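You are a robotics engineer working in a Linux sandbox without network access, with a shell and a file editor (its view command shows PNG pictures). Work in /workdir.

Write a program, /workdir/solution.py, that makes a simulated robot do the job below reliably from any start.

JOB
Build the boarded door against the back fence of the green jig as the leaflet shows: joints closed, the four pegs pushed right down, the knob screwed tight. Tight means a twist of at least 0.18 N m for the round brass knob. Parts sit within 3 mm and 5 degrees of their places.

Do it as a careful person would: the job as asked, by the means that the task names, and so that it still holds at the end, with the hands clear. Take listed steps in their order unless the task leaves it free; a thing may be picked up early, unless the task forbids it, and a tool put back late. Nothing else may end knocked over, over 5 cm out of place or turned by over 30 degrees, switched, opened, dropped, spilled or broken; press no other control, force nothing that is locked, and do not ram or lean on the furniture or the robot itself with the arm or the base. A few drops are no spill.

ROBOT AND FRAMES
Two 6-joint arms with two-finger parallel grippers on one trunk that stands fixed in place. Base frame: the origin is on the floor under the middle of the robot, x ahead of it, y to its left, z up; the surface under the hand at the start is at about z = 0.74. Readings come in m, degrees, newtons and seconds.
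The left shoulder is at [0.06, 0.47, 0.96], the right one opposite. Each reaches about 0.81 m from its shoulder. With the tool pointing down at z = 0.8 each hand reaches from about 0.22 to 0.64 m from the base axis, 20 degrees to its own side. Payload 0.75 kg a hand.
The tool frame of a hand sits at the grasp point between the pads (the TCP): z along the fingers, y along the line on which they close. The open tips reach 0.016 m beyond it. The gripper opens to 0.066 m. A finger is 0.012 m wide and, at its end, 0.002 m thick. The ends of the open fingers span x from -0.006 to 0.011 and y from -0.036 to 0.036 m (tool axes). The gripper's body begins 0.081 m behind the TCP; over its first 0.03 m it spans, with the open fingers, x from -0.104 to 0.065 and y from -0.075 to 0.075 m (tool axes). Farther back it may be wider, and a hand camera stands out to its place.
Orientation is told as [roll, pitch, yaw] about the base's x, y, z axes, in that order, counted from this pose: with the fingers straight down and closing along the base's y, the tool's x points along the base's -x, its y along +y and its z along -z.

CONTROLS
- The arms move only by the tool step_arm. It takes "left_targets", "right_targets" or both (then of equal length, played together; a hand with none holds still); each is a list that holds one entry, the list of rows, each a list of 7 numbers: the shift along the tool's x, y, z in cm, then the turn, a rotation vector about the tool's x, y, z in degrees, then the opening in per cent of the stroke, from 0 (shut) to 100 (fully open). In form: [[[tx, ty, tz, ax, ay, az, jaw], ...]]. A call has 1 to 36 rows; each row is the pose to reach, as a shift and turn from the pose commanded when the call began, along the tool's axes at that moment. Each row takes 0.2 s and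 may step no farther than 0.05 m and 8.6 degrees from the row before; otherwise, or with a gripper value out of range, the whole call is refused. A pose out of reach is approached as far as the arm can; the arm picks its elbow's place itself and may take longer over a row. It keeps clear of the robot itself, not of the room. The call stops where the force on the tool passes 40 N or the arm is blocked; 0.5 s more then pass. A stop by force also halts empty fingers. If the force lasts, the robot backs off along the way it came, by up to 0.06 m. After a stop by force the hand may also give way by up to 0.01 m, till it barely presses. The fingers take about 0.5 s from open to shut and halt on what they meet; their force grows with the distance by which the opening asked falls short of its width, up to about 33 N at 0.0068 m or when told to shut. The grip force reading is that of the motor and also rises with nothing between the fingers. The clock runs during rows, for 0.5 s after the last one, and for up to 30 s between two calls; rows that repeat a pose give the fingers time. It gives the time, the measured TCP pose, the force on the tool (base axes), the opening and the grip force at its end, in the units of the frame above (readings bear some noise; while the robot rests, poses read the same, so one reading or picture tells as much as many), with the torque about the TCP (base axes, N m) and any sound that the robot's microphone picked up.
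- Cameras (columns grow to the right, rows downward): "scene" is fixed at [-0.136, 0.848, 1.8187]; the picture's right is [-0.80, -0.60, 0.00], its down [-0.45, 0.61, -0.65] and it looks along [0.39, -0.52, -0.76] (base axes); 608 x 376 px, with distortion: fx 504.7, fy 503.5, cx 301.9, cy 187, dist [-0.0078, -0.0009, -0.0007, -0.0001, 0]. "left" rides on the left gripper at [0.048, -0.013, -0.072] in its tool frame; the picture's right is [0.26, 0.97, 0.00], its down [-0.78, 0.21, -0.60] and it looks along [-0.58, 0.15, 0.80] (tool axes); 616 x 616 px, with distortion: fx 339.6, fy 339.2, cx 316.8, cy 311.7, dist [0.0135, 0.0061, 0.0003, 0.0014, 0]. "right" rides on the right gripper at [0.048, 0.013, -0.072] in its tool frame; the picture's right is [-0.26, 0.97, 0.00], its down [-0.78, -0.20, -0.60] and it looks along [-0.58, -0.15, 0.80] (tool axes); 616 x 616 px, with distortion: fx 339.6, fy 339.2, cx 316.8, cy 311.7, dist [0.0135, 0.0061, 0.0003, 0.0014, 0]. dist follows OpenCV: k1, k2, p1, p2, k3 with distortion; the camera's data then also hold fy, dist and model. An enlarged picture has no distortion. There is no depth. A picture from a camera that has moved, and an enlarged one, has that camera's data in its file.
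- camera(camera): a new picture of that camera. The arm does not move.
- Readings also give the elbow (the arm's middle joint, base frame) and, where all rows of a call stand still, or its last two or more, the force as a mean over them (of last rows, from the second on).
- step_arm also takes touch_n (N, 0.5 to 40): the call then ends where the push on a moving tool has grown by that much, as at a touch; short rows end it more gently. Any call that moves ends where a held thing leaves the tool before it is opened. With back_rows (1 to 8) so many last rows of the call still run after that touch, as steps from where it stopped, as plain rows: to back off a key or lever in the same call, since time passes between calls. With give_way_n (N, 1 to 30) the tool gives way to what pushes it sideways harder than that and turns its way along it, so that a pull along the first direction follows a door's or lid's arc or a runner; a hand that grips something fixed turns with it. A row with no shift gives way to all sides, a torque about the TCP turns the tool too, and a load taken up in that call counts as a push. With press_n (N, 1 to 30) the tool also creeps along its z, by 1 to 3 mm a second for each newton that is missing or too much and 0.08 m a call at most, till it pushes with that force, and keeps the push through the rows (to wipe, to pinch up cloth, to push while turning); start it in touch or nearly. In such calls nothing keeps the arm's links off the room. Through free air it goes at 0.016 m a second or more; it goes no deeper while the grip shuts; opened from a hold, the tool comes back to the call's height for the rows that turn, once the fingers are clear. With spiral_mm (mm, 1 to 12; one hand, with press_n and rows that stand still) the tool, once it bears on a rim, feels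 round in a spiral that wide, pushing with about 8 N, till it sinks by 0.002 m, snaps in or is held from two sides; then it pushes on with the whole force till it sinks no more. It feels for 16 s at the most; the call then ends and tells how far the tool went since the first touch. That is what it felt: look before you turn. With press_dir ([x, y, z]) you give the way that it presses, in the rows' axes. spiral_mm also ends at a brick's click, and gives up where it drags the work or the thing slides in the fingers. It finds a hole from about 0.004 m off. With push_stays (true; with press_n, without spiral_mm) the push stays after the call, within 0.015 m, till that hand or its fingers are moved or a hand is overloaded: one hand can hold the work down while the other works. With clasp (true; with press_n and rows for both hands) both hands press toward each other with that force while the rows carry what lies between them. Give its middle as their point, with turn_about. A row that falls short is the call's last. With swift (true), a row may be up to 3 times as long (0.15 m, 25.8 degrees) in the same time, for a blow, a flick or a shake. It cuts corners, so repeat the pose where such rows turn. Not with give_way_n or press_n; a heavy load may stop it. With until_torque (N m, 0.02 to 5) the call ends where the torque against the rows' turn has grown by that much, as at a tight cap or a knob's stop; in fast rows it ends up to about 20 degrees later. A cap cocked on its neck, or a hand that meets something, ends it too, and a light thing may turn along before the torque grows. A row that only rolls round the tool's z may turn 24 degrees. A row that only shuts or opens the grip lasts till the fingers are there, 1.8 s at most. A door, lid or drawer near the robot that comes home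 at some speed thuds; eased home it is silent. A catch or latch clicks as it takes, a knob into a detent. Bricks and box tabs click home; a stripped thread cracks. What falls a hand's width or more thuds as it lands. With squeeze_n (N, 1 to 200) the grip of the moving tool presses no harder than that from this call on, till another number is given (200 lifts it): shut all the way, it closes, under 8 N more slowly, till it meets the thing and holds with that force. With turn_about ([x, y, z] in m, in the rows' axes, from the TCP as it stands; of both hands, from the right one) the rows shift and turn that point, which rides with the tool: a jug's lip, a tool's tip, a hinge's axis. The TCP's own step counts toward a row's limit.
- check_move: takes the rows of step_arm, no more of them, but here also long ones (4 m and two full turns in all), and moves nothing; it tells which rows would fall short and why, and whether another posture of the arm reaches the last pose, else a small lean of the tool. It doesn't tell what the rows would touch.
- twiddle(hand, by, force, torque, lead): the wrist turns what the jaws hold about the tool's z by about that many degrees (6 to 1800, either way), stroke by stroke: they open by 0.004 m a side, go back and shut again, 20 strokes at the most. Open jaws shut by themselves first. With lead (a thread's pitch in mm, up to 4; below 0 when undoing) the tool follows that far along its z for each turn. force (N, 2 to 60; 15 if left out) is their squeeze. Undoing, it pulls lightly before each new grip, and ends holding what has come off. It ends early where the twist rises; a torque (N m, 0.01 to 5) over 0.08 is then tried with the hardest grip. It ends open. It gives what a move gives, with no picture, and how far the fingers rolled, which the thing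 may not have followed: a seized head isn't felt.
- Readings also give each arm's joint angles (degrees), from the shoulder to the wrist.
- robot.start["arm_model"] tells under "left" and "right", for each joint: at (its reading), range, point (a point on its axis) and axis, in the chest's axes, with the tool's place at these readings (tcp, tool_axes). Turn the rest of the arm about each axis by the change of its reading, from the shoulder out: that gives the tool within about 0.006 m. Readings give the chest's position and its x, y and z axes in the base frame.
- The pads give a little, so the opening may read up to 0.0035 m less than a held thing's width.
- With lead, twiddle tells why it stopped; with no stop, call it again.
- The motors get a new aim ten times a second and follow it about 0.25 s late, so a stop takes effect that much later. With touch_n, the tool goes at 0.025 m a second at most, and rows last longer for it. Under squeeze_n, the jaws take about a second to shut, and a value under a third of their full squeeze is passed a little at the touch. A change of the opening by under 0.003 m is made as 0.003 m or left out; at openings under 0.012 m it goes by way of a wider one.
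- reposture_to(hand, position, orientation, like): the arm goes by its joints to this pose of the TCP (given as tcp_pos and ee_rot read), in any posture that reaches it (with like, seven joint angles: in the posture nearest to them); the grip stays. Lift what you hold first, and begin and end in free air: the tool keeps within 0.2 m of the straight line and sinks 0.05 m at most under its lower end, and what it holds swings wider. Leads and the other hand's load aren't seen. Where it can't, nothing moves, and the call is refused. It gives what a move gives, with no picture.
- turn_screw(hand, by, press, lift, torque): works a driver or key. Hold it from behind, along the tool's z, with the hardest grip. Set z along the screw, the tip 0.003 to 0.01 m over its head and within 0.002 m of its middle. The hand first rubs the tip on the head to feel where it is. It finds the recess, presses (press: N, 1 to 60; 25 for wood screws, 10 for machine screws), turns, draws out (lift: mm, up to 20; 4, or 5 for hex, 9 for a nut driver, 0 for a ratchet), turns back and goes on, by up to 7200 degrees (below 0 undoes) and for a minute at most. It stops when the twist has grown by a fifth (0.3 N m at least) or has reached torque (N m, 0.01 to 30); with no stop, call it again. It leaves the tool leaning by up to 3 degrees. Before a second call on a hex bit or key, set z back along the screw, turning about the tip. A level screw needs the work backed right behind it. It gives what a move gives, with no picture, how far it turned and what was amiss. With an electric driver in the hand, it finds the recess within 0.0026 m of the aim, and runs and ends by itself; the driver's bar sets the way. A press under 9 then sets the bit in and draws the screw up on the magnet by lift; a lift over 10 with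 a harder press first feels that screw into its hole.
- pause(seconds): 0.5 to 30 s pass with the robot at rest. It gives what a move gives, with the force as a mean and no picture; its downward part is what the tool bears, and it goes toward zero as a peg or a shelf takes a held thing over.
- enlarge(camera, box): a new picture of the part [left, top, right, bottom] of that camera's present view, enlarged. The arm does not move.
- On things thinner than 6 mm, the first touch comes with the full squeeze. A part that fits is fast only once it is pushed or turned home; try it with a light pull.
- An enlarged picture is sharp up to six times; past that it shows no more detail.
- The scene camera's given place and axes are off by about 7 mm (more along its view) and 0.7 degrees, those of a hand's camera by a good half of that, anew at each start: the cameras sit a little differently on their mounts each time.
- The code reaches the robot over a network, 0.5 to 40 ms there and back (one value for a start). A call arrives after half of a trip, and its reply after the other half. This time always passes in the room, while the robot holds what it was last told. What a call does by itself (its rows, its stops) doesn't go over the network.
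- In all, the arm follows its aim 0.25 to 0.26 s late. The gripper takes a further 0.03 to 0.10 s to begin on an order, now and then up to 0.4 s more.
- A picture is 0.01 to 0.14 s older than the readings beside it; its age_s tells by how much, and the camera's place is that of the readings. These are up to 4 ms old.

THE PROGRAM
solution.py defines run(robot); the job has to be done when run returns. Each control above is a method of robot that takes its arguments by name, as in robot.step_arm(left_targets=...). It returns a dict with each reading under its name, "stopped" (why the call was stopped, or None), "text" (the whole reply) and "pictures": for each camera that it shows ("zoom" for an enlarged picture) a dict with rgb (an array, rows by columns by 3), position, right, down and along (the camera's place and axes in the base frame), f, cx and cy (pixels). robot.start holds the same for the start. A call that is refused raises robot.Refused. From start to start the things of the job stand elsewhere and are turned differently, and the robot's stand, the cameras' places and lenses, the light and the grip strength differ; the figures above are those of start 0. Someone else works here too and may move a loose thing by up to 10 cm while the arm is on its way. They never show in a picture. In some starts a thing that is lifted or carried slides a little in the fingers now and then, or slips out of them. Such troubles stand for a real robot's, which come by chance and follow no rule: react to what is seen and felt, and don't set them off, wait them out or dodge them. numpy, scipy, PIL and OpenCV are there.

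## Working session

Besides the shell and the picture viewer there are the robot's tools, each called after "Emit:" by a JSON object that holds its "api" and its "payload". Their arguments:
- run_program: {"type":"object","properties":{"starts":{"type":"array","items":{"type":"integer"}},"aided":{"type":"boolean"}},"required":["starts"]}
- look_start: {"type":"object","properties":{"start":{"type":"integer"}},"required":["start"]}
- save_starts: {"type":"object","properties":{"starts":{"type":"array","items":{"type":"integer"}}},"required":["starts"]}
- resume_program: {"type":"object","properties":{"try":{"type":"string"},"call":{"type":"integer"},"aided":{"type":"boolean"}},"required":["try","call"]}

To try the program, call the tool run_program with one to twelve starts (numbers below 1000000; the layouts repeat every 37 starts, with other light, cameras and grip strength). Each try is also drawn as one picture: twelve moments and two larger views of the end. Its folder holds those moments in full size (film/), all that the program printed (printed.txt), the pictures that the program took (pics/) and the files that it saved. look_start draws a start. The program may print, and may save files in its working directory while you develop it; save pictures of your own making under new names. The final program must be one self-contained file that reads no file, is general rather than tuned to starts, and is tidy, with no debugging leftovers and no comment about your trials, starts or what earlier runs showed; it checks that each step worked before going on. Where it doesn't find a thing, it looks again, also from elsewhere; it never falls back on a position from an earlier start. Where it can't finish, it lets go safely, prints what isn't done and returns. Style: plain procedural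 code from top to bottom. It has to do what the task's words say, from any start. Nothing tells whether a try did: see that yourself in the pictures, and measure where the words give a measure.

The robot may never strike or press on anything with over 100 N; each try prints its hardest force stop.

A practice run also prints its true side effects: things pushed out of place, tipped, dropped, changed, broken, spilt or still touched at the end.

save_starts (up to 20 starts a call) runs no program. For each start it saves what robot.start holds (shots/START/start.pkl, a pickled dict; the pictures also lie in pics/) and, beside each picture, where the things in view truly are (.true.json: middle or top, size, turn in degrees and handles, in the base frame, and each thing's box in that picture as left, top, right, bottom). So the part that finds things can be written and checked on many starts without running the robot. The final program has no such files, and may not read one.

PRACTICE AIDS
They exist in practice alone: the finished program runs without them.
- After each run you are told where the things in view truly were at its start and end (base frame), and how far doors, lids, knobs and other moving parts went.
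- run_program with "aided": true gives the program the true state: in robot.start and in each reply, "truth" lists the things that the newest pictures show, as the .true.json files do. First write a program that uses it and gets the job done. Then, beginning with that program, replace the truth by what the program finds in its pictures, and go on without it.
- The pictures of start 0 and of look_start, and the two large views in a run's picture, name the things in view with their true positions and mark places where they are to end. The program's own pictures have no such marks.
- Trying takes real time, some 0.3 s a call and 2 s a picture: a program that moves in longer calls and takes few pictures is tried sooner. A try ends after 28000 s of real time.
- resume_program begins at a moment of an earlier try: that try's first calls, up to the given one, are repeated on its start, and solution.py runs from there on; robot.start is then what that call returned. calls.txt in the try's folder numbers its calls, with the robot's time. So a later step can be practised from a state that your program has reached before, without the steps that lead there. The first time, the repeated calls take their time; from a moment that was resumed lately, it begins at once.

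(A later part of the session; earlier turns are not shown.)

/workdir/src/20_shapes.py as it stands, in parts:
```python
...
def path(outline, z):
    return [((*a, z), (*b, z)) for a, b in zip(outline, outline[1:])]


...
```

View /workdir/runs/052_start55/film.png

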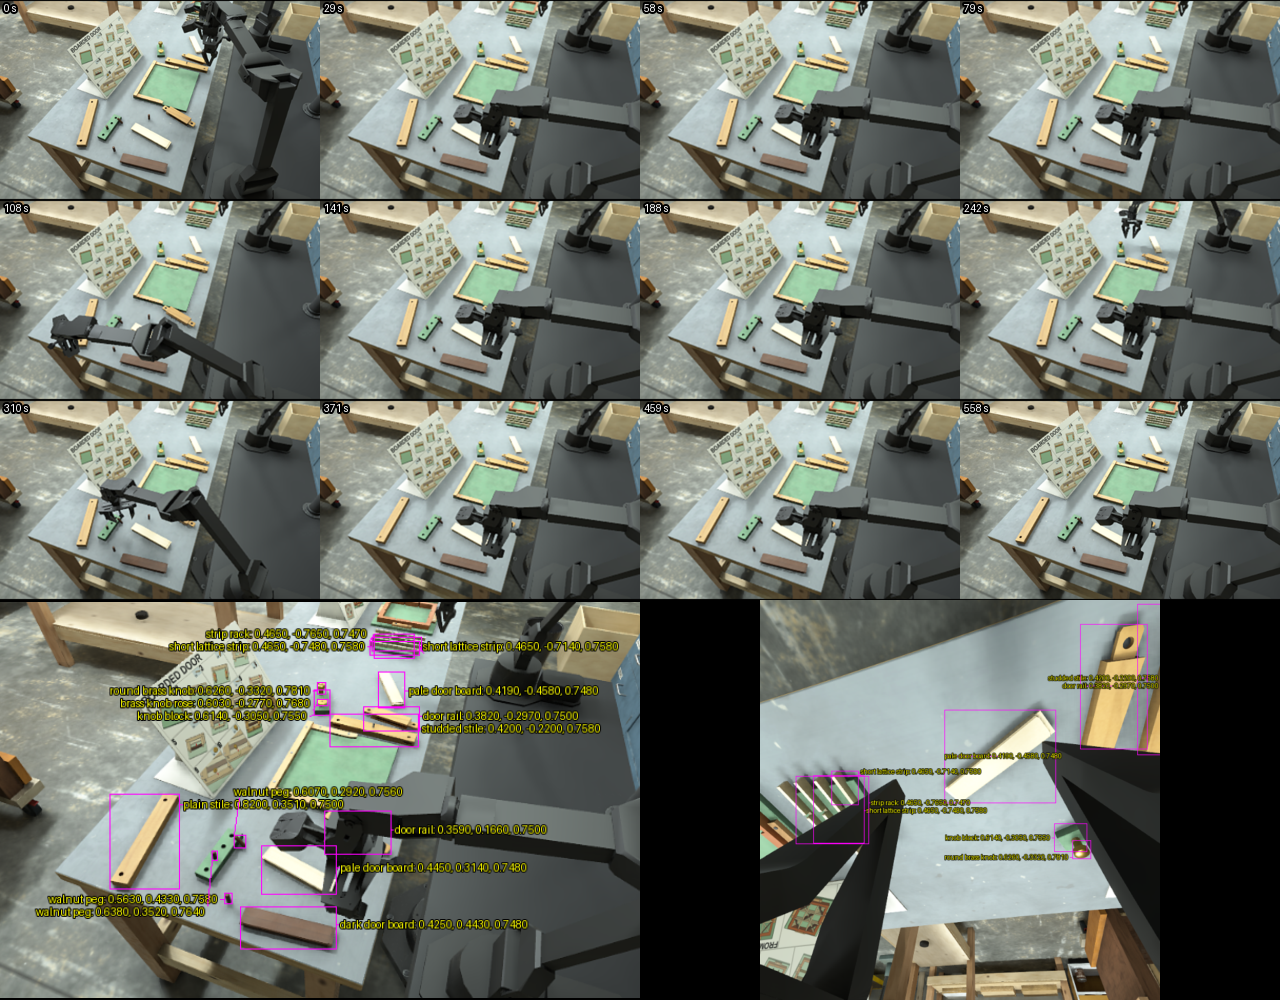

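View /workdir/runs/052_start70/film.png

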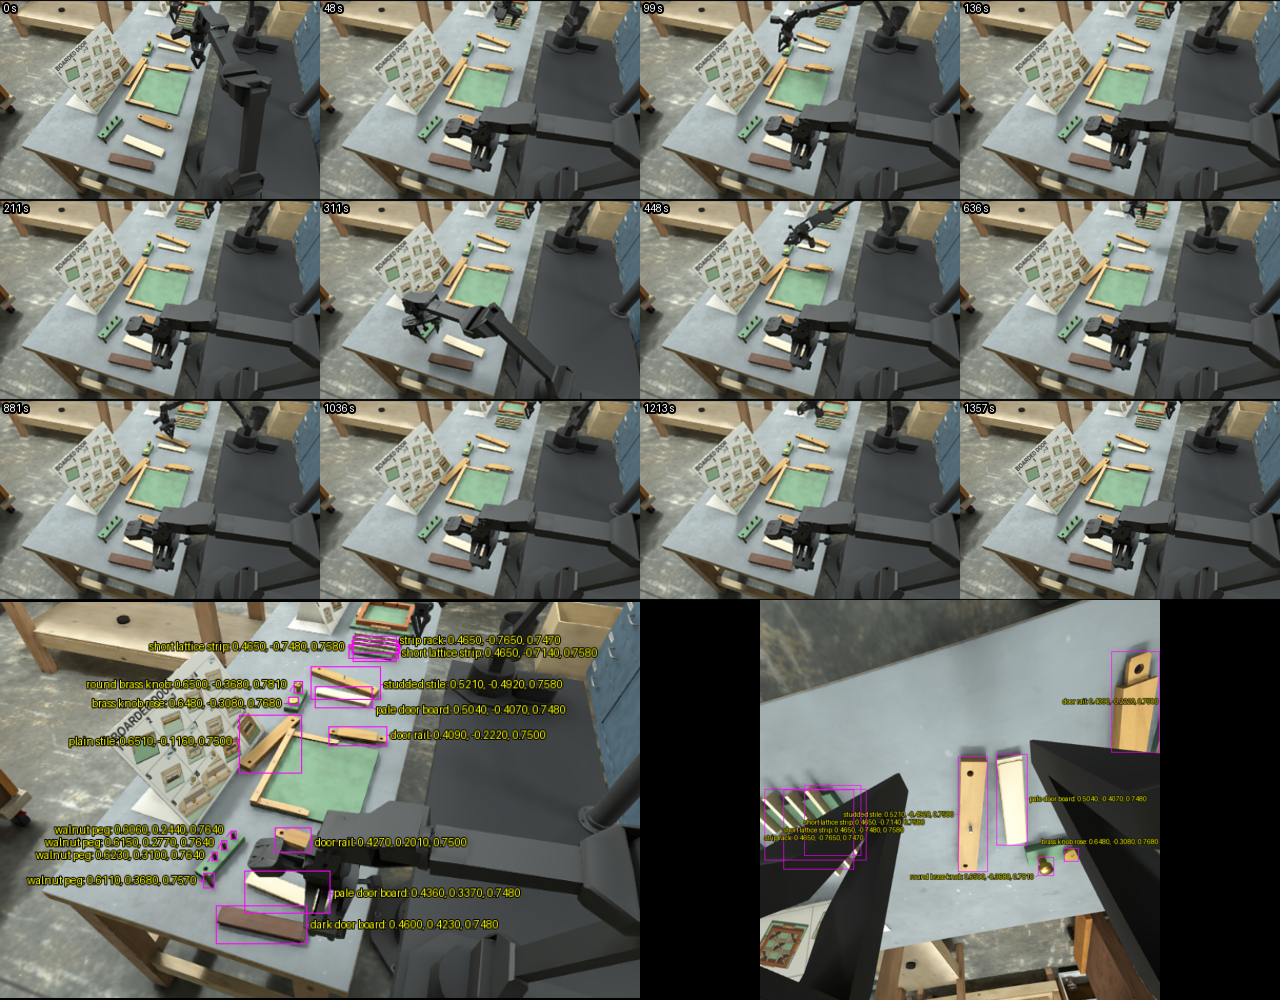

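```bash
cd /workdir; for s in 55 70; do ls runs/052_start$s/pics | grep png | tr '\n' ' '; echo; grep -v step_arm runs/052_start$s/calls.txt | awk '{printf "%s:%s:%s ", $1,$2,substr($4,1,3)}'; echo; done; cat dev/last.py; cat src/60_search.py
```

```text
000_left.png 000_right.png 000_scene.png 005_left.png 007_left.png 013_left.png 018_right.png 021_right.png 025_right.png 029_left.png 035_right.png 037_right.png 040_right.png 046_left.png 050_left.png 056_left.png 060_left.png 064_left.png 068_left.png 073_right.png 077_right.png 079_right.png 083_right.png 087_right.png 090_left.png 095_right.png 098_right.png 103_left.png 106_left.png 109_left.png 112_right.png 115_right.png 118_right.png 121_right.png 124_right.png 128_left.png 130_left.png 133_left.png 135_left.png 137_left.png 140_left.png 143_left.png 145_left.png 148_left.png 150_left.png 157_left.png 170_left.png 172_left.png 174_left.png 177_left.png 181_left.png 186_left.png 197_left.png 208_left.png 220_left.png 232_left.png 243_left.png 
1:1.9:rep 2:3.4:rep 4:6.9:cam 6:11.4:cam 10:22.6:cam 14:33.0:cam 16:37.6:cam 19:46.4:cam 22:54.5:cam 26:64.0:cam 28:68.2:cam 30:72.7:cam 34:84.5:cam 37:95.3:cam 41:107.9:cam 44:117.6:cam 47:124.0:cam 50:132.0:cam 54:143.7:cam 57:152.8:cam 59:159.4:cam 62:167.5:cam 65:175.2:cam 68:183.8:cam 72:193.9:cam 74:199.5:cam 78:212.1:cam 81:219.5:cam 83:224.5:cam 86:233.7:cam 88:241.6:cam 91:250.2:cam 93:256.3:cam 96:263.9:cam 99:276.3:cam 101:281.6:cam 103:291.0:cam 105:297.0:cam 107:304.6:cam 109:310.5:cam 112:318.0:cam 114:322.4:cam 116:331.3:cam 118:336.1:cam 124:355.3:cam 125:357.9:pau 129:367.2:rep 130:368.7:pau 133:373.1:rep 136:378.3:cam 138:381.8:cam 140:385.7:cam 142:390.9:cam 146:404.8:cam 150:419.2:cam 151:426.4:pau 154:433.4:rep 155:434.9:pau 158:439.3:rep 160:443.7:cam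 161:449.3:pau 164:456.0:rep 165:457.5:pau 168:461.9:rep 170:466.3:cam 171:471.6:pau 174:478.5:rep 175:480.0:pau 178:484.4:rep 181:490.6:cam 182:496.0:pau 186:505.0:rep 187:506.5:pau 190:510.9:rep 192:515.5:cam 193:520.9:pau 196:527.9:rep 197:529.4:pau 200:533.9:rep 202:538.5:cam 203:543.7:pau 207:551.9:rep 208:553.4:pau 211:557.8:rep 
000_left.png 000_right.png 000_scene.png 005_left.png 007_left.png 013_left.png 018_right.png 021_right.png 023_right.png 030_left.png 036_right.png 038_right.png 041_right.png 044_right.png 046_right.png 052_right.png 057_left.png 060_left.png 062_left.png 066_right.png 070_right.png 074_left.png 076_left.png 080_right.png 082_right.png 086_right.png 088_right.png 092_right.png 094_right.png 098_left.png 100_left.png 103_left.png 105_left.png 110_right.png 113_right.png 116_right.png 119_right.png 122_right.png 126_left.png 129_left.png 133_left.png 135_left.png 139_left.png 140_left.png 143_left.png 148_left.png 154_left.png 157_left.png 160_left.png 163_left.png 166_left.png 172_right.png 183_right.png 185_right.png 187_right.png 191_left.png 194_left.png 197_right.png 200_left.png 205_right.png 209_left.png 211_left.png 214_left.png 216_left.png 221_right.png 226_left.png 228_left.png 233_right.png 235_right.png 237_right.png 241_right.png 243_right.png 245_right.png 248_right.png 252_right.png 255_right.png 258_right.png 270_right.png 272_right.png 274_right.png 277_right.png 279_right.png 282_right.png 285_right.png 287_right.png 289_right.png 293_right.png 313_right.png 316_right.png 318_right.png 322_right.png 324_right.png 327_right.png 329_right.png 331_right.png 334_right.png 339_right.png 341_right.png 343_right.png 346_right.png 351_right.png 371_right.png 373_right.png 375_right.png 377_right.png 381_right.png 384_right.png 386_right.png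 388_right.png 390_right.png 394_right.png 406_right.png 408_right.png 410_right.png 412_right.png 414_right.png 417_right.png 420_left.png 424_right.png 426_right.png 429_left.png 431_left.png 435_right.png 438_left.png 442_right.png 445_right.png 448_right.png 450_right.png 452_right.png 455_right.png 457_right.png 459_right.png 462_right.png 482_right.png 485_right.png 488_right.png 491_right.png 493_right.png 496_right.png 499_right.png 501_right.png 504_right.png 508_right.png 529_right.png 531_right.png 533_right.png 535_right.png 537_right.png 539_right.png 542_right.png 544_right.png 547_right.png 552_right.png 
1:2.1:rep 2:3.6:rep 4:7.3:cam 6:11.9:cam 10:23.2:cam 14:33.7:cam 16:37.9:cam 18:42.6:cam 23:60.7:cam 27:74.2:cam 29:77.7:cam 31:82.0:cam 33:87.7:cam 35:92.5:cam 39:106.1:cam 43:120.4:cam 45:127.0:cam 47:130.7:cam 50:139.2:cam 53:146.0:cam 56:154.8:cam 58:160.8:cam 61:169.1:cam 63:173.2:cam 66:181.2:cam 68:187.3:cam 71:199.1:cam 73:205.7:cam 76:214.1:cam 78:220.2:cam 80:223.8:cam 82:229.1:cam 86:242.3:cam 88:251.1:cam 91:259.5:cam 93:265.4:cam 96:276.5:cam 99:291.2:cam 102:300.7:cam 105:314.5:cam 107:320.2:cam 110:328.1:cam 111:329.0:cam 114:338.5:cam 118:355.6:cam 123:372.4:cam 126:380.4:cam 129:387.3:cam 131:400.1:cam 134:408.7:cam 139:426.9:cam 149:449.1:cam 151:453.3:cam 153:457.8:cam 157:469.3:cam 159:475.5:cam 162:484.1:cam 165:492.6:cam 169:505.4:cam 173:520.8:cam 175:527.6:cam 177:534.8:cam 179:539.7:cam 184:553.9:cam 188:566.2:cam 190:571.1:cam 195:583.7:cam 197:587.7:cam 199:594.0:cam 202:606.6:cam 204:615.1:cam 206:621.0:cam 209:630.8:cam 212:639.9:cam 215:647.7:cam 218:652.7:cam 219:655.3:pau 222:661.1:rep 223:662.6:pau 226:667.2:rep 229:673.1:cam 231:678.1:cam 233:683.1:cam 236:695.1:cam 238:702.1:cam 240:708.2:cam 243:716.8:cam 245:720.2:cam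 247:723.1:cam 251:734.3:cam 257:742.8:pau 258:744.4:pau 262:751.3:rep 263:752.8:pau 266:757.3:rep 270:766.2:cam 273:775.9:cam 275:780.8:cam 278:789.1:cam 280:795.1:cam 283:802.3:cam 285:808.7:cam 287:816.5:cam 290:827.1:cam 294:842.8:cam 296:848.5:cam 298:851.5:cam 301:861.1:cam 306:873.1:cam 312:882.2:pau 313:883.7:pau 317:890.8:rep 318:892.4:pau 321:896.9:rep 325:905.1:cam 327:911.1:cam 329:916.1:cam 331:922.5:cam 334:934.7:cam 337:944.9:cam 339:950.2:cam 341:953.1:cam 343:956.4:cam 347:967.5:cam 348:970.1:pau 351:976.0:rep 352:977.6:pau 355:982.1:rep 358:989.4:cam 360:996.4:cam 362:1001.6:cam 364:1007.4:cam 366:1013.2:cam 369:1020.4:cam 372:1030.6:cam 375:1039.0:cam 377:1044.1:cam 380:1053.7:cam 382:1059.2:cam 386:1068.6:cam 389:1075.6:cam 393:1087.5:cam 395:1094.2:cam 398:1107.4:cam 400:1114.1:cam 402:1120.2:cam 405:1129.1:cam 407:1133.5:cam 409:1138.1:cam 412:1143.0:cam 419:1153.0:pau 420:1154.5:pau 424:1161.6:rep 425:1163.2:pau 428:1167.7:rep 431:1171.5:cam 434:1180.3:cam 437:1190.2:cam 440:1202.4:cam 442:1208.0:cam 444:1213.2:cam 447:1221.6:cam 449:1227.2:cam 452:1234.8:cam 456:1243.0:cam 463:1253.4:pau 464:1254.9:pau 468:1261.8:rep 469:1263.4:pau 472:1267.9:rep 476:1277.3:cam 478:1282.6:cam 480:1287.9:cam 482:1296.1:cam 484:1302.3:cam 486:1308.8:cam 489:1317.4:cam 491:1321.5:cam 494:1329.6:cam 499:1342.8:cam 500:1345.5:pau 503:1351.3:rep 504:1352.8:pau 507:1357.3:rep 
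import sys,glob,cv2,numpy as np,re,os
ims=[]
for d in sorted(glob.glob('/workdir/runs/%s_*'%sys.argv[1])):
    ps=sorted(glob.glob(d+'/pics/*.png'),key=lambda p:int(os.path.basename(p).split('_')[0]))
    ps=[p for p in ps if 'scene' not in p]
    im=cv2.imread(ps[-int(sys.argv[2]) if len(sys.argv)>2 else -1])[::-1,::-1].copy()
    cv2.putText(im,d.split('_')[-1],(5,25),0,.8,(0,255,255),2); ims.append(cv2.resize(im,(480,480),interpolation=cv2.INTER_AREA))
ims+=[np.zeros_like(ims[0])]*(-len(ims)%4)
cv2.imwrite('/tmp/s.png',np.vstack([np.hstack(ims[i:i+4]) for i in range(0,len(ims),4)]))
# ------------------------------------------------------------ finding things
# Glances at the table are drawn into charts, seen from above.  A chart suggests
# where a thing is, and a close look at its edges confirms that.

CELL = 2 * MM
CORNER = np.array([0.14, -0.76])
CELLS = CORNER + CELL * np.dstack(np.mgrid[:360, :780])
DOT = dict(size=np.zeros(3), solids=[prism(circle(0, 0, 2.5), 0, 1)])


def in_jig(x, y, z=0.0, yaw=0.0):
    """A pose given in millimetres and degrees in the jig's axes."""
    return pose_of('jig') @ frame(np.array([x, y, z]) * MM, rz(yaw * DEG))


def jig_place(name, point=(0, 0, 0)):
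    """Where a point of a thing is, in millimetres in the jig's axes."""
    return apply(inverse(pose_of('jig')) @ pose_of(name), np.array(point) * MM) / MM


def sight_of(glance, points):
    """The pixels of these points in a glance, and how well it shows each."""
    camera = camera_of(glance)
    seen = apply(inverse(camera), points)
    pixels, distance = project(glance, seen), np.linalg.norm(seen, axis=-1)
    steep = (camera[2, 3] - points[..., 2]) / distance
    return pixels, (lookup(glance['clear'], pixels) * ramp(steep, 0.3, 0.8)
                    * (seen[..., 2] > 0.03) * 0.33 / distance)


def fill(image, corners, value):
    hull = cv2.convexHull((16 * corners).clip(-1e5, 1e5).round().astype(np.int32))
    cv2.fillConvexPoly(image, hull, value, shift=4)


def known_solids():
    """The colour and the corners of each solid that stands on the table, the low ones first."""
    solids = [(solid['colour'] or SHAPES[name]['colour'], apply(pose_of(name), solid['corners']))
              for name in things if not things[name]['held_by'] for solid in SHAPES[name]['solids']]
    return sorted(solids, key=lambda solid: solid[1][:, 2].max())


def unexplained(colour):
    """The glances, less those parts where a known thing could pass for that colour."""
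    alike = [corners + 5 * MM * np.sign(corners - corners.mean(0)) for own, corners in known_solids()
             if own in (colour, 'fence', 'brass', 'warm') or (colour == 'warm' and own != 'green')]
    rest = [dict(glance, clear=glance['clear'].copy()) for glance in glances]
    for glance in rest:
        to_camera = inverse(camera_of(glance))
        for corners in alike:
            seen = apply(to_camera, corners)
            if seen[:, 2].max() > 0.03:
                fill(glance['clear'], project(glance, seen), 0)
    return rest


def colour_at(views, colour, points):
    """From -1 to 1: do the views show that colour at these points?  0 if unseen."""
    total = weight = 0
    for view in views:
        pixels, share = sight_of(view, points)
        total = total + share * (lookup(view[colour], pixels) / np.float32(127.5) - 1)
        weight = weight + share
    return total / np.maximum(weight, 0.6)


def track_others(view, name=None):
    """Track all things but one; a bar on the table may have been pushed aside."""
    others = [other for other in things if other != name]
    seen = track(view, others)
    for other in others:
        if (other in BARS and other not in seen and pose_of(other)[2, 3] < TABLE + 3 * MM
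                and in_sight(view, other) >= 60):
            track_best(view, other, [(None, lying(5, 4)), (None, lying(14, 9))], 0.75)


def sweep(middle, reach):
    """Look over the table around a point until it has been seen from two sides."""
    spots = np.array([in_jig(x, y, 0)[:3, 3] for x in range(-290, 200, 40) for y in range(-570, 520, 40)
                      if x < 60 or abs(y) > 200])
    spots = spots[np.linalg.norm(spots[:, :2] - middle[:2], axis=1) < reach]
    wanted = np.full(len(spots), 1.1) - sum(sight_of(glance, spots)[1] for glance in glances)
    for _ in range(16):
        if (wanted > 0.5).sum() <= 0.02 * len(spots):
            break
        near = np.linalg.norm(spots[:, None] - spots, axis=2) < 0.17
        left_first = 1 + 0.8 * spots[:, 1]
        patch = near[np.argmax(near @ wanted.clip(0, 1) * left_first)] & (wanted > 0)
        view = look_at(spots[patch], 0.33)
        track_others(view)
        wanted -= np.maximum(sight_of(glances[-1], spots)[1], 0.3 * patch)


def grown(image, cells):
    return cv2.dilate(image, cv2.getStructuringElement(cv2.MORPH_ELLIPSE, (2 * cells + 1,) * 2))


def relief(tallest=34 * MM):
    """For each cell, the height of the table or of the known things up to that tall."""
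    heights = np.full(CELLS.shape[:2], TABLE, np.float32)
    for _, corners in known_solids():
        if corners[:, 2].max() < TABLE + tallest:
            fill(heights, (corners[:, 1::-1] - CORNER[::-1]) / CELL, corners[:, 2].max())
    return heights


def height_in(heights, points):
    """What a chart of heights gives under these points."""
    rows, columns = ((points[:, :2] - CORNER) / CELL).round().clip(0, np.array(heights.shape) - 1).astype(int).T
    return heights[rows, columns].astype(float)


def chart(colour, rise):
    """Where that colour is, so high over the ground, apart from the known things."""
    picture = colour_at(unexplained(colour), colour, np.dstack([CELLS, relief() + rise]))
    if 'jig' in things:
        x, y = (CELLS - pose_of('jig')[:2, 3]).transpose(2, 0, 1)
        picture[(x < -0.33) | (y < -0.64) | (y > 0.55)] = -1
    return picture.astype(np.float32)


def best_places(picture, shape, yaws, count):
    """The merits, places and yaws at which a shape's footprint fits a chart best."""
    half = int(max(np.linalg.norm(solid['corners'], axis=1).max() for solid in shape['solids']) / CELL) + 9
    merits, turns, places = np.full(picture.shape, -9.0), np.zeros(picture.shape), []
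    for yaw in yaws:
        inside = np.zeros((2 * half + 1,) * 2, np.float32)
        for solid in shape['solids']:
            fill(inside, (solid['corners'] @ rz(yaw).T)[:, 1::-1] / CELL + half, 1)
        rim = grown(inside, 7) - grown(inside, 2)
        merit = cv2.filter2D(picture, -1, inside / inside.sum() - 0.6 * rim / rim.sum(),
                             borderType=cv2.BORDER_CONSTANT)
        turns[merit > merits] = yaw
        merits = np.maximum(merits, merit)
    for _ in range(count):
        cell = np.unravel_index(merits.argmax(), merits.shape)
        places.append((merits[cell], *CELLS[cell], turns[cell]))
        merits[np.linalg.norm(CELLS - CELLS[cell], axis=2) < 15 * MM + 0.2 * shape['size'][0]] = -9
    return places


def flat_guesses(name):
    """Likely poses of a thing that lies flat."""
    shape = SHAPES[name]
    places = best_places(chart(shape['colour'], shape['size'][2]), shape, np.arange(0, 180, 3) * DEG, 3)
    return [frame([x, y, height_in(relief(), np.array([[x, y]]))[0]], rz(yaw))
            for merit, x, y, yaw in places if merit > 0.4]


# Points on a peg or the knob and points beside it: across it and along it, in millimetres.
PROBES = {
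    'peg': ([(0, z) for z in (4.3, 9.4, 14.4, 19.4, 24.5, 29, 33)], [(12, 25), (-12, 25), (0, 45), (0, -9)]),
    'knob': ([(0, 3), (0, 12), (0, 20), (0, 27), (5, 4), (-5, 4), (11, 22), (-11, 22)],
             [(13, 4), (-13, 4), (13, 11), (-13, 11), (19, 22), (-19, 22), (0, 37), (0, -7)]),
}


def upright_or_fallen(name, spot):
    """The merit and pose at which the glances best show a peg or the knob near a spot."""
    length, colour = SHAPES[name]['size'][2], SHAPES[name]['colour']
    count = 5000
    tilt = np.where(RANDOM.random(count) < 0.25, 0, RANDOM.uniform(25, 110, count).clip(0, 90)) * DEG
    bearing = RANDOM.uniform(0, 2 * np.pi, count)
    axes = np.c_[np.sin(tilt) * np.cos(bearing), np.sin(tilt) * np.sin(bearing), np.cos(tilt)]
    across = np.c_[-np.sin(bearing), np.cos(bearing), np.zeros(count)]
    feet = spot[:2] + RANDOM.normal(0, 2.5 * MM, (count, 2))
    feet -= axes[:, :2] * RANDOM.uniform(0, length, (count, 1))
    ground = height_in(relief(), feet)
    sunk = (name in PEGS) & (np.abs(ground - TABLE - 18 * MM) < MM) & (tilt == 0)
    lift = 5 * np.sin(tilt) if name in PEGS else np.maximum(8 * np.sin(tilt), 14 * np.sin(tilt) - 17 * np.cos(tilt))
    feet = np.c_[feet, ground + (lift - 12 * sunk) * MM]
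    on, beside = (feet[:, None] + MM * np.array(probes) @ np.stack([across, axes], 1)
                  for probes in PROBES[name.split()[0]])
    seen, around = colour_at(unexplained(colour), colour, on), colour_at(glances, colour, beside)
    seen[sunk, :2] = seen[sunk, 2:4]
    merit = seen.mean(1) - 0.1 * around[:, -2:].sum(1) + 0.1 * (tilt == 0)
    merit -= 0.3 * around[:, :2].max(1) if name in PEGS else 0.5 * around[:, :-2].mean(1)
    best = np.argsort(-merit)[:8]
    best = best[axes[best] @ axes[best[0]] > 0.95]
    return merit[best[0]], pointing(feet[best].mean(0), unit(axes[best].mean(0)))


def small_guesses(name):
    """Likely poses of a peg or the knob."""
    width, _, length = SHAPES[name]['size']
    spots = [place[1:3] for rise in (0.7 * length, 0.35 * length, 0.5 * width)
             for place in best_places(chart(SHAPES[name]['colour'], rise), DOT, [0], 4)]
    guesses = []
    for merit, pose in sorted((upright_or_fallen(name, np.array(spot)) for spot in spots),
                              key=lambda guess: -guess[0]):
        if merit > 0.3 and all(np.linalg.norm((pose - other)[:3, 3]) > 2 * width for other in guesses):
            guesses.append(pose)
    return guesses[:4]


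def guesses_for(name):
    """Likely poses of a thing; the rose and the knob are first sought on their block's posts."""
    guesses = []
    for x in (-30, 30) if name in ('rose', 'knob') and 'knob block' in things else ():
        pose = pose_of('knob block') @ frame([x * MM, 0, 26 * MM])
        rim = apply(pose, [(*point, SHAPES[name]['size'][2] / MM - 3) for point in circle(0, 0, 11)] * np.array(MM))
        taken = any(np.linalg.norm((pose_of(other) - pose)[:3, 3]) < 0.02
                    for other in ('rose', 'knob') if other in things)
        guesses.append((-1 if taken else colour_at(glances, 'warm', rim).mean(), x, pose))
    guesses = [pose for merit, _, pose in sorted(guesses, reverse=True) if merit > 0]
    return guesses + (small_guesses(name) if name in (*PEGS, 'knob') else flat_guesses(name))


def shade(view, name, points):
    """How light points of a thing are, given in millimetres; nan where they are hidden."""
    seen = apply(scene_in(view, [name])[0][1], np.reshape(points, (-1, 3)) * MM)
    pixels = project(view, seen)
    shown = (lookup(view['clear'], pixels) > 0.9) & (cast(seen, scene_in(view, things))[0] > 1)
    light = np.log(lookup(view['rgb'], pixels).clip(0).mean(1) + 3)
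    return np.where(shown, light, np.nan).reshape(np.shape(points)[:-1])


def side_evidence(view, name):
    """Above zero where the view shows the holes or the groove on the side they are drawn on."""
    if 'stile' in name:
        mirrored, holes = shade(view, name, [[(x + dx, y, 20) for x in (-110, 110) for dx in (-2, 0, 2)]
                                             for y in (-6, 6)])
        return np.nanmedian(mirrored - holes) if np.isfinite(mirrored - holes).mean() > 0.3 else 0.0
    side = np.sign(inverse(scene_in(view, [name])[0][1])[1, 3])
    top, lip, groove, foot = shade(view, name, [[(x, 20 * side, z) for x in range(-50, 51, 5)]
                                                for z in (17.5, 15, 11.8, 7)])
    shown = np.isfinite(top + lip + groove + foot)
    return side * (max(0, np.median((lip - groove)[shown])) - 0.045) if shown.mean() > 0.3 else 0.0


def lay_flat(name, height, doubt):
    pose = pose_of(name)
    anchor(name, frame([*pose[:2, 3], height], rz(heading(pose))), doubt)


def turn_round(name, turn, doubt):
    anchor(name, pose_of(name) @ turn, doubt)


def find_side(name, view):
    """Turn the drawing of a stile or a rail the way the part itself lies."""
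    evidence = side_evidence(view, name) if 'stile' in name else 0.0
    for count, side in enumerate((1, -1, 1, -1)):
        if abs(evidence) > 0.15 or (count == 2 and abs(evidence) > 0.05):
            break
        face = apply(pose_of(name), [(x * MM, 20 * side * MM, 15 * MM) for x in (-60, 0, 60)])
        view = (look_at(face, 0.17, 35 * DEG, heading(pose_of(name)) + side * np.pi / 2)
                if 'rail' in name else look_at(corners_of(name), 0.22))
        if track(view, [name]):
            evidence += side_evidence(view, name)
    note('side', name, evidence * 100, count)
    if evidence < 0:
        turn_round(name, frame(axes=rz(np.pi)), lying(1.5, 1))


def find_point(name):
    """Turn the drawing of a fallen peg end for end if that fits it better."""
    swap, doubt, evidence = frame(SHAPES[name]['size'] * UP, rx(np.pi)), spread(1.5, 2), 0.0
    for _ in range(3):
        view = look_at(corners_of(name), 0.13, 60 * DEG)
        for sign in (1, -1):
            evidence += sign * measure(view, [name])['found'][0]
            turn_round(name, swap, doubt)
        if abs(evidence) > 0.2:
            break
    note('point', name, evidence * 100)
    if evidence < 0:
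        turn_round(name, swap, doubt)


def ways_to_rest(name, guess):
    """Merits, poses and doubts to try for a large thing: flat, propped up, rolled, or on its edge."""
    half = frame(SHAPES[name]['size'][2] / 2 * UP)
    rolled = [(0, 6), (0, 20), (25, 18), (-25, 18), (50, 16), (-50, 16), (90, 10), (-90, 10)]
    return [(0, guess, lying(5, 2.5))] + [
        (-0.18, raised(guess @ half @ frame(axes=rx(roll * DEG)) @ inverse(half), rise * MM),
         spread(7, np.array([9, 5, 5]))) for roll, rise in (rolled if name in BARS else rolled[:1])]


def refined(view, name, ways, shrink):
    """The best of these ways to rest, each fitted to one more view and credited with that fit."""
    fitted = []
    for merit, pose, doubt in ways:
        anchor(name, pose, doubt)
        fit = measure(view, [name]) if in_sight(view, name) >= 20 else None
        gain = fit['found'][0] - 0.003 * fit['surprise'] if fit else 0
        fitted.append((merit + gain, pose @ twist(fit['step']), shrink * doubt) if gain > 0.55
                      else (merit + 0.55, pose, doubt))
    return sorted(fitted, key=lambda way: -way[0])[:6]


def confirm_large(name, guess):
    """Look closely at a guess; unless the thing plainly lies flat there, look from both sides too."""
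    ways = ways_to_rest(name, guess)
    anchor(name, *ways[0][1:])
    for count, bearing in enumerate((None, heading(guess) + np.pi / 2, heading(guess) - np.pi / 2)):
        view = look_at(corners_of(name), 0.12 + 0.4 * SHAPES[name]['size'][0], 65 * DEG, bearing)
        track_others(view, name)
        if track_best(view, name, [(guess, lying(5, 2.5))], 0.85):
            break
        ways = refined(view, name, ways, 0.7 if count else 0.4)
        anchor(name, *ways[0][1:])
        note('ways', name, ['%.2f/%.0f' % (way[0], np.arccos(way[1][2, 2].clip(-1, 1)) / DEG) for way in ways])
        if ways[0][0] < (0, 1.12, 1.95)[count]:
            return False
    else:
        under = apply(pose_of(name), SHAPES[name]['solids'][0]['corners'] * [1, 1, 0])
        if name not in BARS or under[:, 2].max() < guess[2, 3] + 6 * MM:
            lay_flat(name, guess[2, 3], lying(3, 1.5))
        track(view, [name])
    if ('stile' in name or 'rail' in name) and pose_of(name)[2, 2] > 0.4:
        find_side(name, view)
    return True


def ways_to_lie(name, guess):
    """Poses and doubts to try for a small thing; a fallen knob may point another way."""
    if guess[2, 2] > 0.99:
        return [(guess, lying(3, 0))] + [(raised(guess, 3 * MM), spread(3, 10))] * (name == 'rose')
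    middle = frame(apply(guess, SHAPES[name]['size'] * UP / 2))
    return [(middle @ frame(axes=rz(turn * DEG)) @ inverse(middle) @ guess, spread(3, np.array([10, 10, 0])))
            for turn in ([0] if name in PEGS else [0, 180, 40, -40])]


def track_small(view, name, options):
    """Track a peg, the rose or the knob; a fit that lies sunk in something is a false one."""
    before, size = (state.copy(), covariance.copy(), things[name]), SHAPES[name]['size']
    faint = name == 'knob' and pose_of(name)[2, 2] < 0.9
    if (track_best(view, name, options, 0.58 if faint else 0.7)
            and gaps(apply(pose_of(name), [0.75 * size * UP]), obstacles([name]))[0] > 0.15 * size.min()):
        return True
    state[:], covariance[:], things[name] = before
    return False


def confirm_small(name, guess):
    """Look at a guess from several sides: do two views in a row show the thing there?"""
    middle, hit = apply(guess, SHAPES[name]['size'] * UP / 2), False
    for count in range(5):
        view = look_at(middle + 20 * MM * np.r_[np.eye(3), -np.eye(3)], 0.15, 55 * DEG)
        track_others(view, name)
        if hit and track_small(view, name, [(None, spread(0, 0)), (None, spread(1.5, 6))]):
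            if name in PEGS and pose_of(name)[2, 2] < 0.95:
                find_point(name)
            return True
        things.pop(name, None)
        merit, better = (1 - 0.3 * count, guess) if name == 'rose' else upright_or_fallen(name, middle)
        anchor(name, better, lying(3, 0))
        standing = ways_to_lie(name, guess) if name == 'knob' and guess[2, 2] > 0.99 else []
        hit = merit > 0.3 and track_small(view, name, standing + ways_to_lie(name, better))
        if count and not hit and merit < 0.3 + 0.25 * count:
            break
    return False


def find(name):
    """Find a thing: in the latest glances, else near where it last was, else anywhere."""
    lost = name in things
    middle = pose_of(name if lost else 'jig')[:3, 3]
    for reach in (0.2, 0.35, 2) if lost else (0, 2, 2):
        things.pop(name, None)
        if reach:
            glances.clear()
            sweep(middle, reach)
        for guess in guesses_for(name):
            if (confirm_small if name in (*PEGS, 'rose', 'knob') else confirm_large)(name, guess):
                return
            del things[name]
    raise Trouble('the %s cannot be found' % name)


def find_again(name):
    """Find a thing that may not be where it was; its block may have been moved with it."""
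    if name in BARS and name in things and pose_of(name)[2, 3] < PLATE + 3 * MM:
        view = look_at(corners_of(name), 0.24)
        track(view, ['jig'])
        if track_best(view, name, [(None, lying(2, 1)), (None, lying(6, 5))], 0.75):
            return
    block = 'peg block' if name in PEGS else 'knob block' if name in ('rose', 'knob') else None
    lost = [name]
    if block in things and not track(look_at(corners_of(block), 0.2), [block]):
        to_block = inverse(pose_of(block))
        riders = [other for other in (*PEGS, 'knob', 'rose') if other in things
                  and np.all(np.abs(to_block @ pose_of(other))[:2, 3] < SHAPES[block]['size'][:2] / 2)]
        for rider in riders:
            del things[rider]
        lost = [block] + riders + lost * (name not in riders)
    for other in lost:
        find(other)
```

```bash
cd /workdir; cat > dev/cs.py <<'E'
import sys,glob,cv2,numpy as np,os
d='/workdir/runs/'+sys.argv[1]; lo,hi=int(sys.argv[2]),int(sys.argv[3]); cols=int(sys.argv[4]) if len(sys.argv)>4 else 6
ps=sorted((p for p in glob.glob(d+'/pics/*.png') if 'scene' not in p and lo<=int(os.path.basename(p).split('_')[0])<=hi),key=lambda p:int(os.path.basename(p).split('_')[0]))
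S=1800//cols; ims=[]
for p in ps:
    im=cv2.resize(cv2.imread(p)[::-1,::-1],(S,S),interpolation=cv2.INTER_AREA); cv2.putText(im,os.path.basename(p)[:5],(3,18),0,.6,(0,255,255),2); ims.append(im)
ims+=[np.zeros_like(ims[0])]*(-len(ims)%cols)
cv2.imwrite('/tmp/s.png',np.vstack([np.hstack(ims[i:i+cols]) for i in range(0,len(ims),cols)]))
E
python3 dev/cs.py 052_start70 154 293 7; cat src/65_survey.py; grep -n "def track_loose" -B1 -A10 src/*.py; grep -n "def track_best" -A28 src/*.py;  grep -n "^def track(" -A25 src/*.py
```

```text
def find_jig():
    plate = dict(SHAPES['jig'], solids=[prism(rect(-265, 0, -140, 140), 0, 1)])
    for hand in HANDS:
        for x, y, z in ((0.38, 0.12, 1.0), (0.34, 0.2, 1.08), (0.4, 0.05, 1.05)):
            travel(hand, frame([x, y * SIDE[hand], z], rz(-15 * DEG * SIDE[hand]) @ ry(20 * DEG) @ DOWN), 0.02)
            view = look(hand)
            if hand == 'left' or 'jig' not in things:
                _, x, y, _ = best_places(chart('green', PLATE - TABLE), plate, [0], 1)[0]
                anchor('jig', frame([x, y, PLATE]), lying(25, 2))
                if not track(view, ['jig'], 0.65):
                    del things['jig']
                    continue
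            elif not track(view, ['jig'], 0.65):
                continue
            for steep in (55, 75):
                track(look_at(corners_of('jig'), 0.3, steep * DEG, hands=[hand]), ['jig'])
            break
    if 'jig' not in things:
        raise Trouble('the jig cannot be found')


def find_leaflet():
    """Find the leaflet behind the jig, to keep clear of it."""
    picture = np.minimum(1, 2.5 * chart('warm', 12 * MM) + 1.5)
    x, y = (CELLS - pose_of('jig')[:2, 3]).transpose(2, 0, 1)
    picture[(x < 0.02) | (x > 0.18) | (np.abs(y) > 0.4)] = 0
    _, x, y, yaw = best_places(picture, SHAPES['leaflet'], np.arange(-14, 15) * DEG, 1)[0]
    guess = frame([x, y, TABLE], rz(yaw))
    for _ in range(3):
        things.pop('leaflet', None)
        view = look_at(apply(guess, [(0, y, 0) for y in (-0.24, -0.18, 0, 0.18, 0.24)]), 0.36, 50 * DEG)
        track(view, list(things))
        anchor('leaflet', guess, spread(np.array([10, 30, 0.1]), np.array([0.05, 0.05, 1.5])))
        if track(view, ['leaflet'], 0.55):
            break


def swap_names(one, other):
    poses = pose_of(one), pose_of(other)
    anchor(one, poses[1], lying(2, 1))
    anchor(other, poses[0], lying(2, 1))


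def survey():
    """Find the jig and all that stands about it; a small part that does not show is sought in its turn."""
    find_jig()
    sweep(pose_of('jig')[:3, 3], 2)
    for name in [*SHAPES, *BARS]:
        try:
            if name not in things:
                find_leaflet() if name == 'leaflet' else find(name)
        except FAILURES as trouble:
            print('While looking about, %s.' % trouble)
            things.pop(name, None)
            free_hands()
    if any(name not in things for name in BARS):
        raise Trouble('a part of the door is missing')
    stud = [colour_at(glances, 'wood', apply(pose_of(name), np.outer([26, 29, 32], UP) * MM)).mean()
            for name in ('plain stile', 'studded stile')]
    note('stud', np.array(stud) * 100)
    if stud[0] < stud[1]:
        swap_names('plain stile', 'studded stile')
    for one, other in (('left rail', 'right rail'), ('first pale board', 'last pale board')):
        if jig_place(one)[1] < jig_place(other)[1]:
            swap_names(one, other)


src/40_vision.py-313-
src/40_vision.py:314:def track_loose(view, name):
src/40_vision.py-315-    """Track a thing that may have shifted or turned; one that lies flat stays so."""
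src/40_vision.py-316-    doubt = lying if pose_of(name)[2, 2] > 0.999 else spread
src/40_vision.py-317-    return track_best(view, name, [(None, doubt(*sizes)) for sizes in ((1.5, 1), (5, 4), (14, 9))])
src/40_vision.py-318-
src/40_vision.py-319-
src/40_vision.py-320-def fit_fingers(view):
src/40_vision.py-321-    """Find how the camera sits on the hand from the fingers' silhouettes."""
src/40_vision.py-322-    hand = view['hand']
src/40_vision.py-323-    pose, lines = inverse(mount(hand)), []
src/40_vision.py-324-    jacobian = linearise(lambda: inverse(mount(hand)), [(hand, 'camera')])
src/40_vision.py:295:def track_best(view, name, options, enough=0.6):
src/40_vision.py-296-    """Track a thing from the best of several poses with their doubts; None is its present pose."""
src/40_vision.py-297-    before, results = (state.copy(), covariance.copy(), things[name]), []
src/40_vision.py-298-    for rank, (pose, doubt) in enumerate(options):
src/40_vision.py-299-        loosen(name, doubt) if pose is None else anchor(name, pose, doubt)
src/40_vision.py-300-        if in_sight(view, name) >= 20:
src/40_vision.py-301-            fit = measure(view, [name])
src/40_vision.py-302-            if fit['found'][0] >= enough and fit['surprise'] < 40:
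src/40_vision.py-303-                absorb(fit['jacobian'], fit['information'], fit['pull'])
src/40_vision.py-304-                results.append((fit['found'][0] - 0.04 * min(rank, 2) - 0.003 * fit['surprise'],
src/40_vision.py-305-                                state.copy(), covariance.copy(), things[name]))
src/40_vision.py-306-        state[:], covariance[:], things[name] = before
src/40_vision.py-307-        if results and results[-1][0] > 0.85:
src/40_vision.py-308-            break
src/40_vision.py-309-    if results:
src/40_vision.py-310-        _, state[:], covariance[:], things[name] = max(results, key=lambda result: result[0])
src/40_vision.py-311-    return bool(results)
src/40_vision.py-312-
src/40_vision.py-313-
src/40_vision.py-314-def track_loose(view, name):
src/40_vision.py-315-    """Track a thing that may have shifted or turned; one that lies flat stays so."""
src/40_vision.py-316-    doubt = lying if pose_of(name)[2, 2] > 0.999 else spread
src/40_vision.py-317-    return track_best(view, name, [(None, doubt(*sizes)) for sizes in ((1.5, 1), (5, 4), (14, 9))])
src/40_vision.py-318-
src/40_vision.py-319-
src/40_vision.py-320-def fit_fingers(view):
src/40_vision.py-321-    """Find how the camera sits on the hand from the fingers' silhouettes."""
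src/40_vision.py-322-    hand = view['hand']
src/40_vision.py-323-    pose, lines = inverse(mount(hand)), []
src/40_vision.py:283:def track(view, names, enough=0.6):
src/40_vision.py-284-    """Correct the filter by a view; gives those of the things that were seen."""
src/40_vision.py-285-    names = [name for name in names if name in things and in_sight(view, name) >= 20]
src/40_vision.py-286-    while names:
src/40_vision.py-287-        fit = measure(view, names)
src/40_vision.py-288-        if fit['found'].min() >= enough and fit['surprise'] < 30 + 10 * len(names):
src/40_vision.py-289-            absorb(fit['jacobian'], fit['information'], fit['pull'])
src/40_vision.py-290-            break
src/40_vision.py-291-        del names[fit['found'].argmin()]
src/40_vision.py-292-    return names
src/40_vision.py-293-
src/40_vision.py-294-
src/40_vision.py-295-def track_best(view, name, options, enough=0.6):
src/40_vision.py-296-    """Track a thing from the best of several poses with their doubts; None is its present pose."""
src/40_vision.py-297-    before, results = (state.copy(), covariance.copy(), things[name]), []
src/40_vision.py-298-    for rank, (pose, doubt) in enumerate(options):
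src/40_vision.py-299-        loosen(name, doubt) if pose is None else anchor(name, pose, doubt)
src/40_vision.py-300-        if in_sight(view, name) >= 20:
src/40_vision.py-301-            fit = measure(view, [name])
src/40_vision.py-302-            if fit['found'][0] >= enough and fit['surprise'] < 40:
src/40_vision.py-303-                absorb(fit['jacobian'], fit['information'], fit['pull'])
src/40_vision.py-304-                results.append((fit['found'][0] - 0.04 * min(rank, 2) - 0.003 * fit['surprise'],
src/40_vision.py-305-                                state.copy(), covariance.copy(), things[name]))
src/40_vision.py-306-        state[:], covariance[:], things[name] = before
src/40_vision.py-307-        if results and results[-1][0] > 0.85:
src/40_vision.py-308-            break
```

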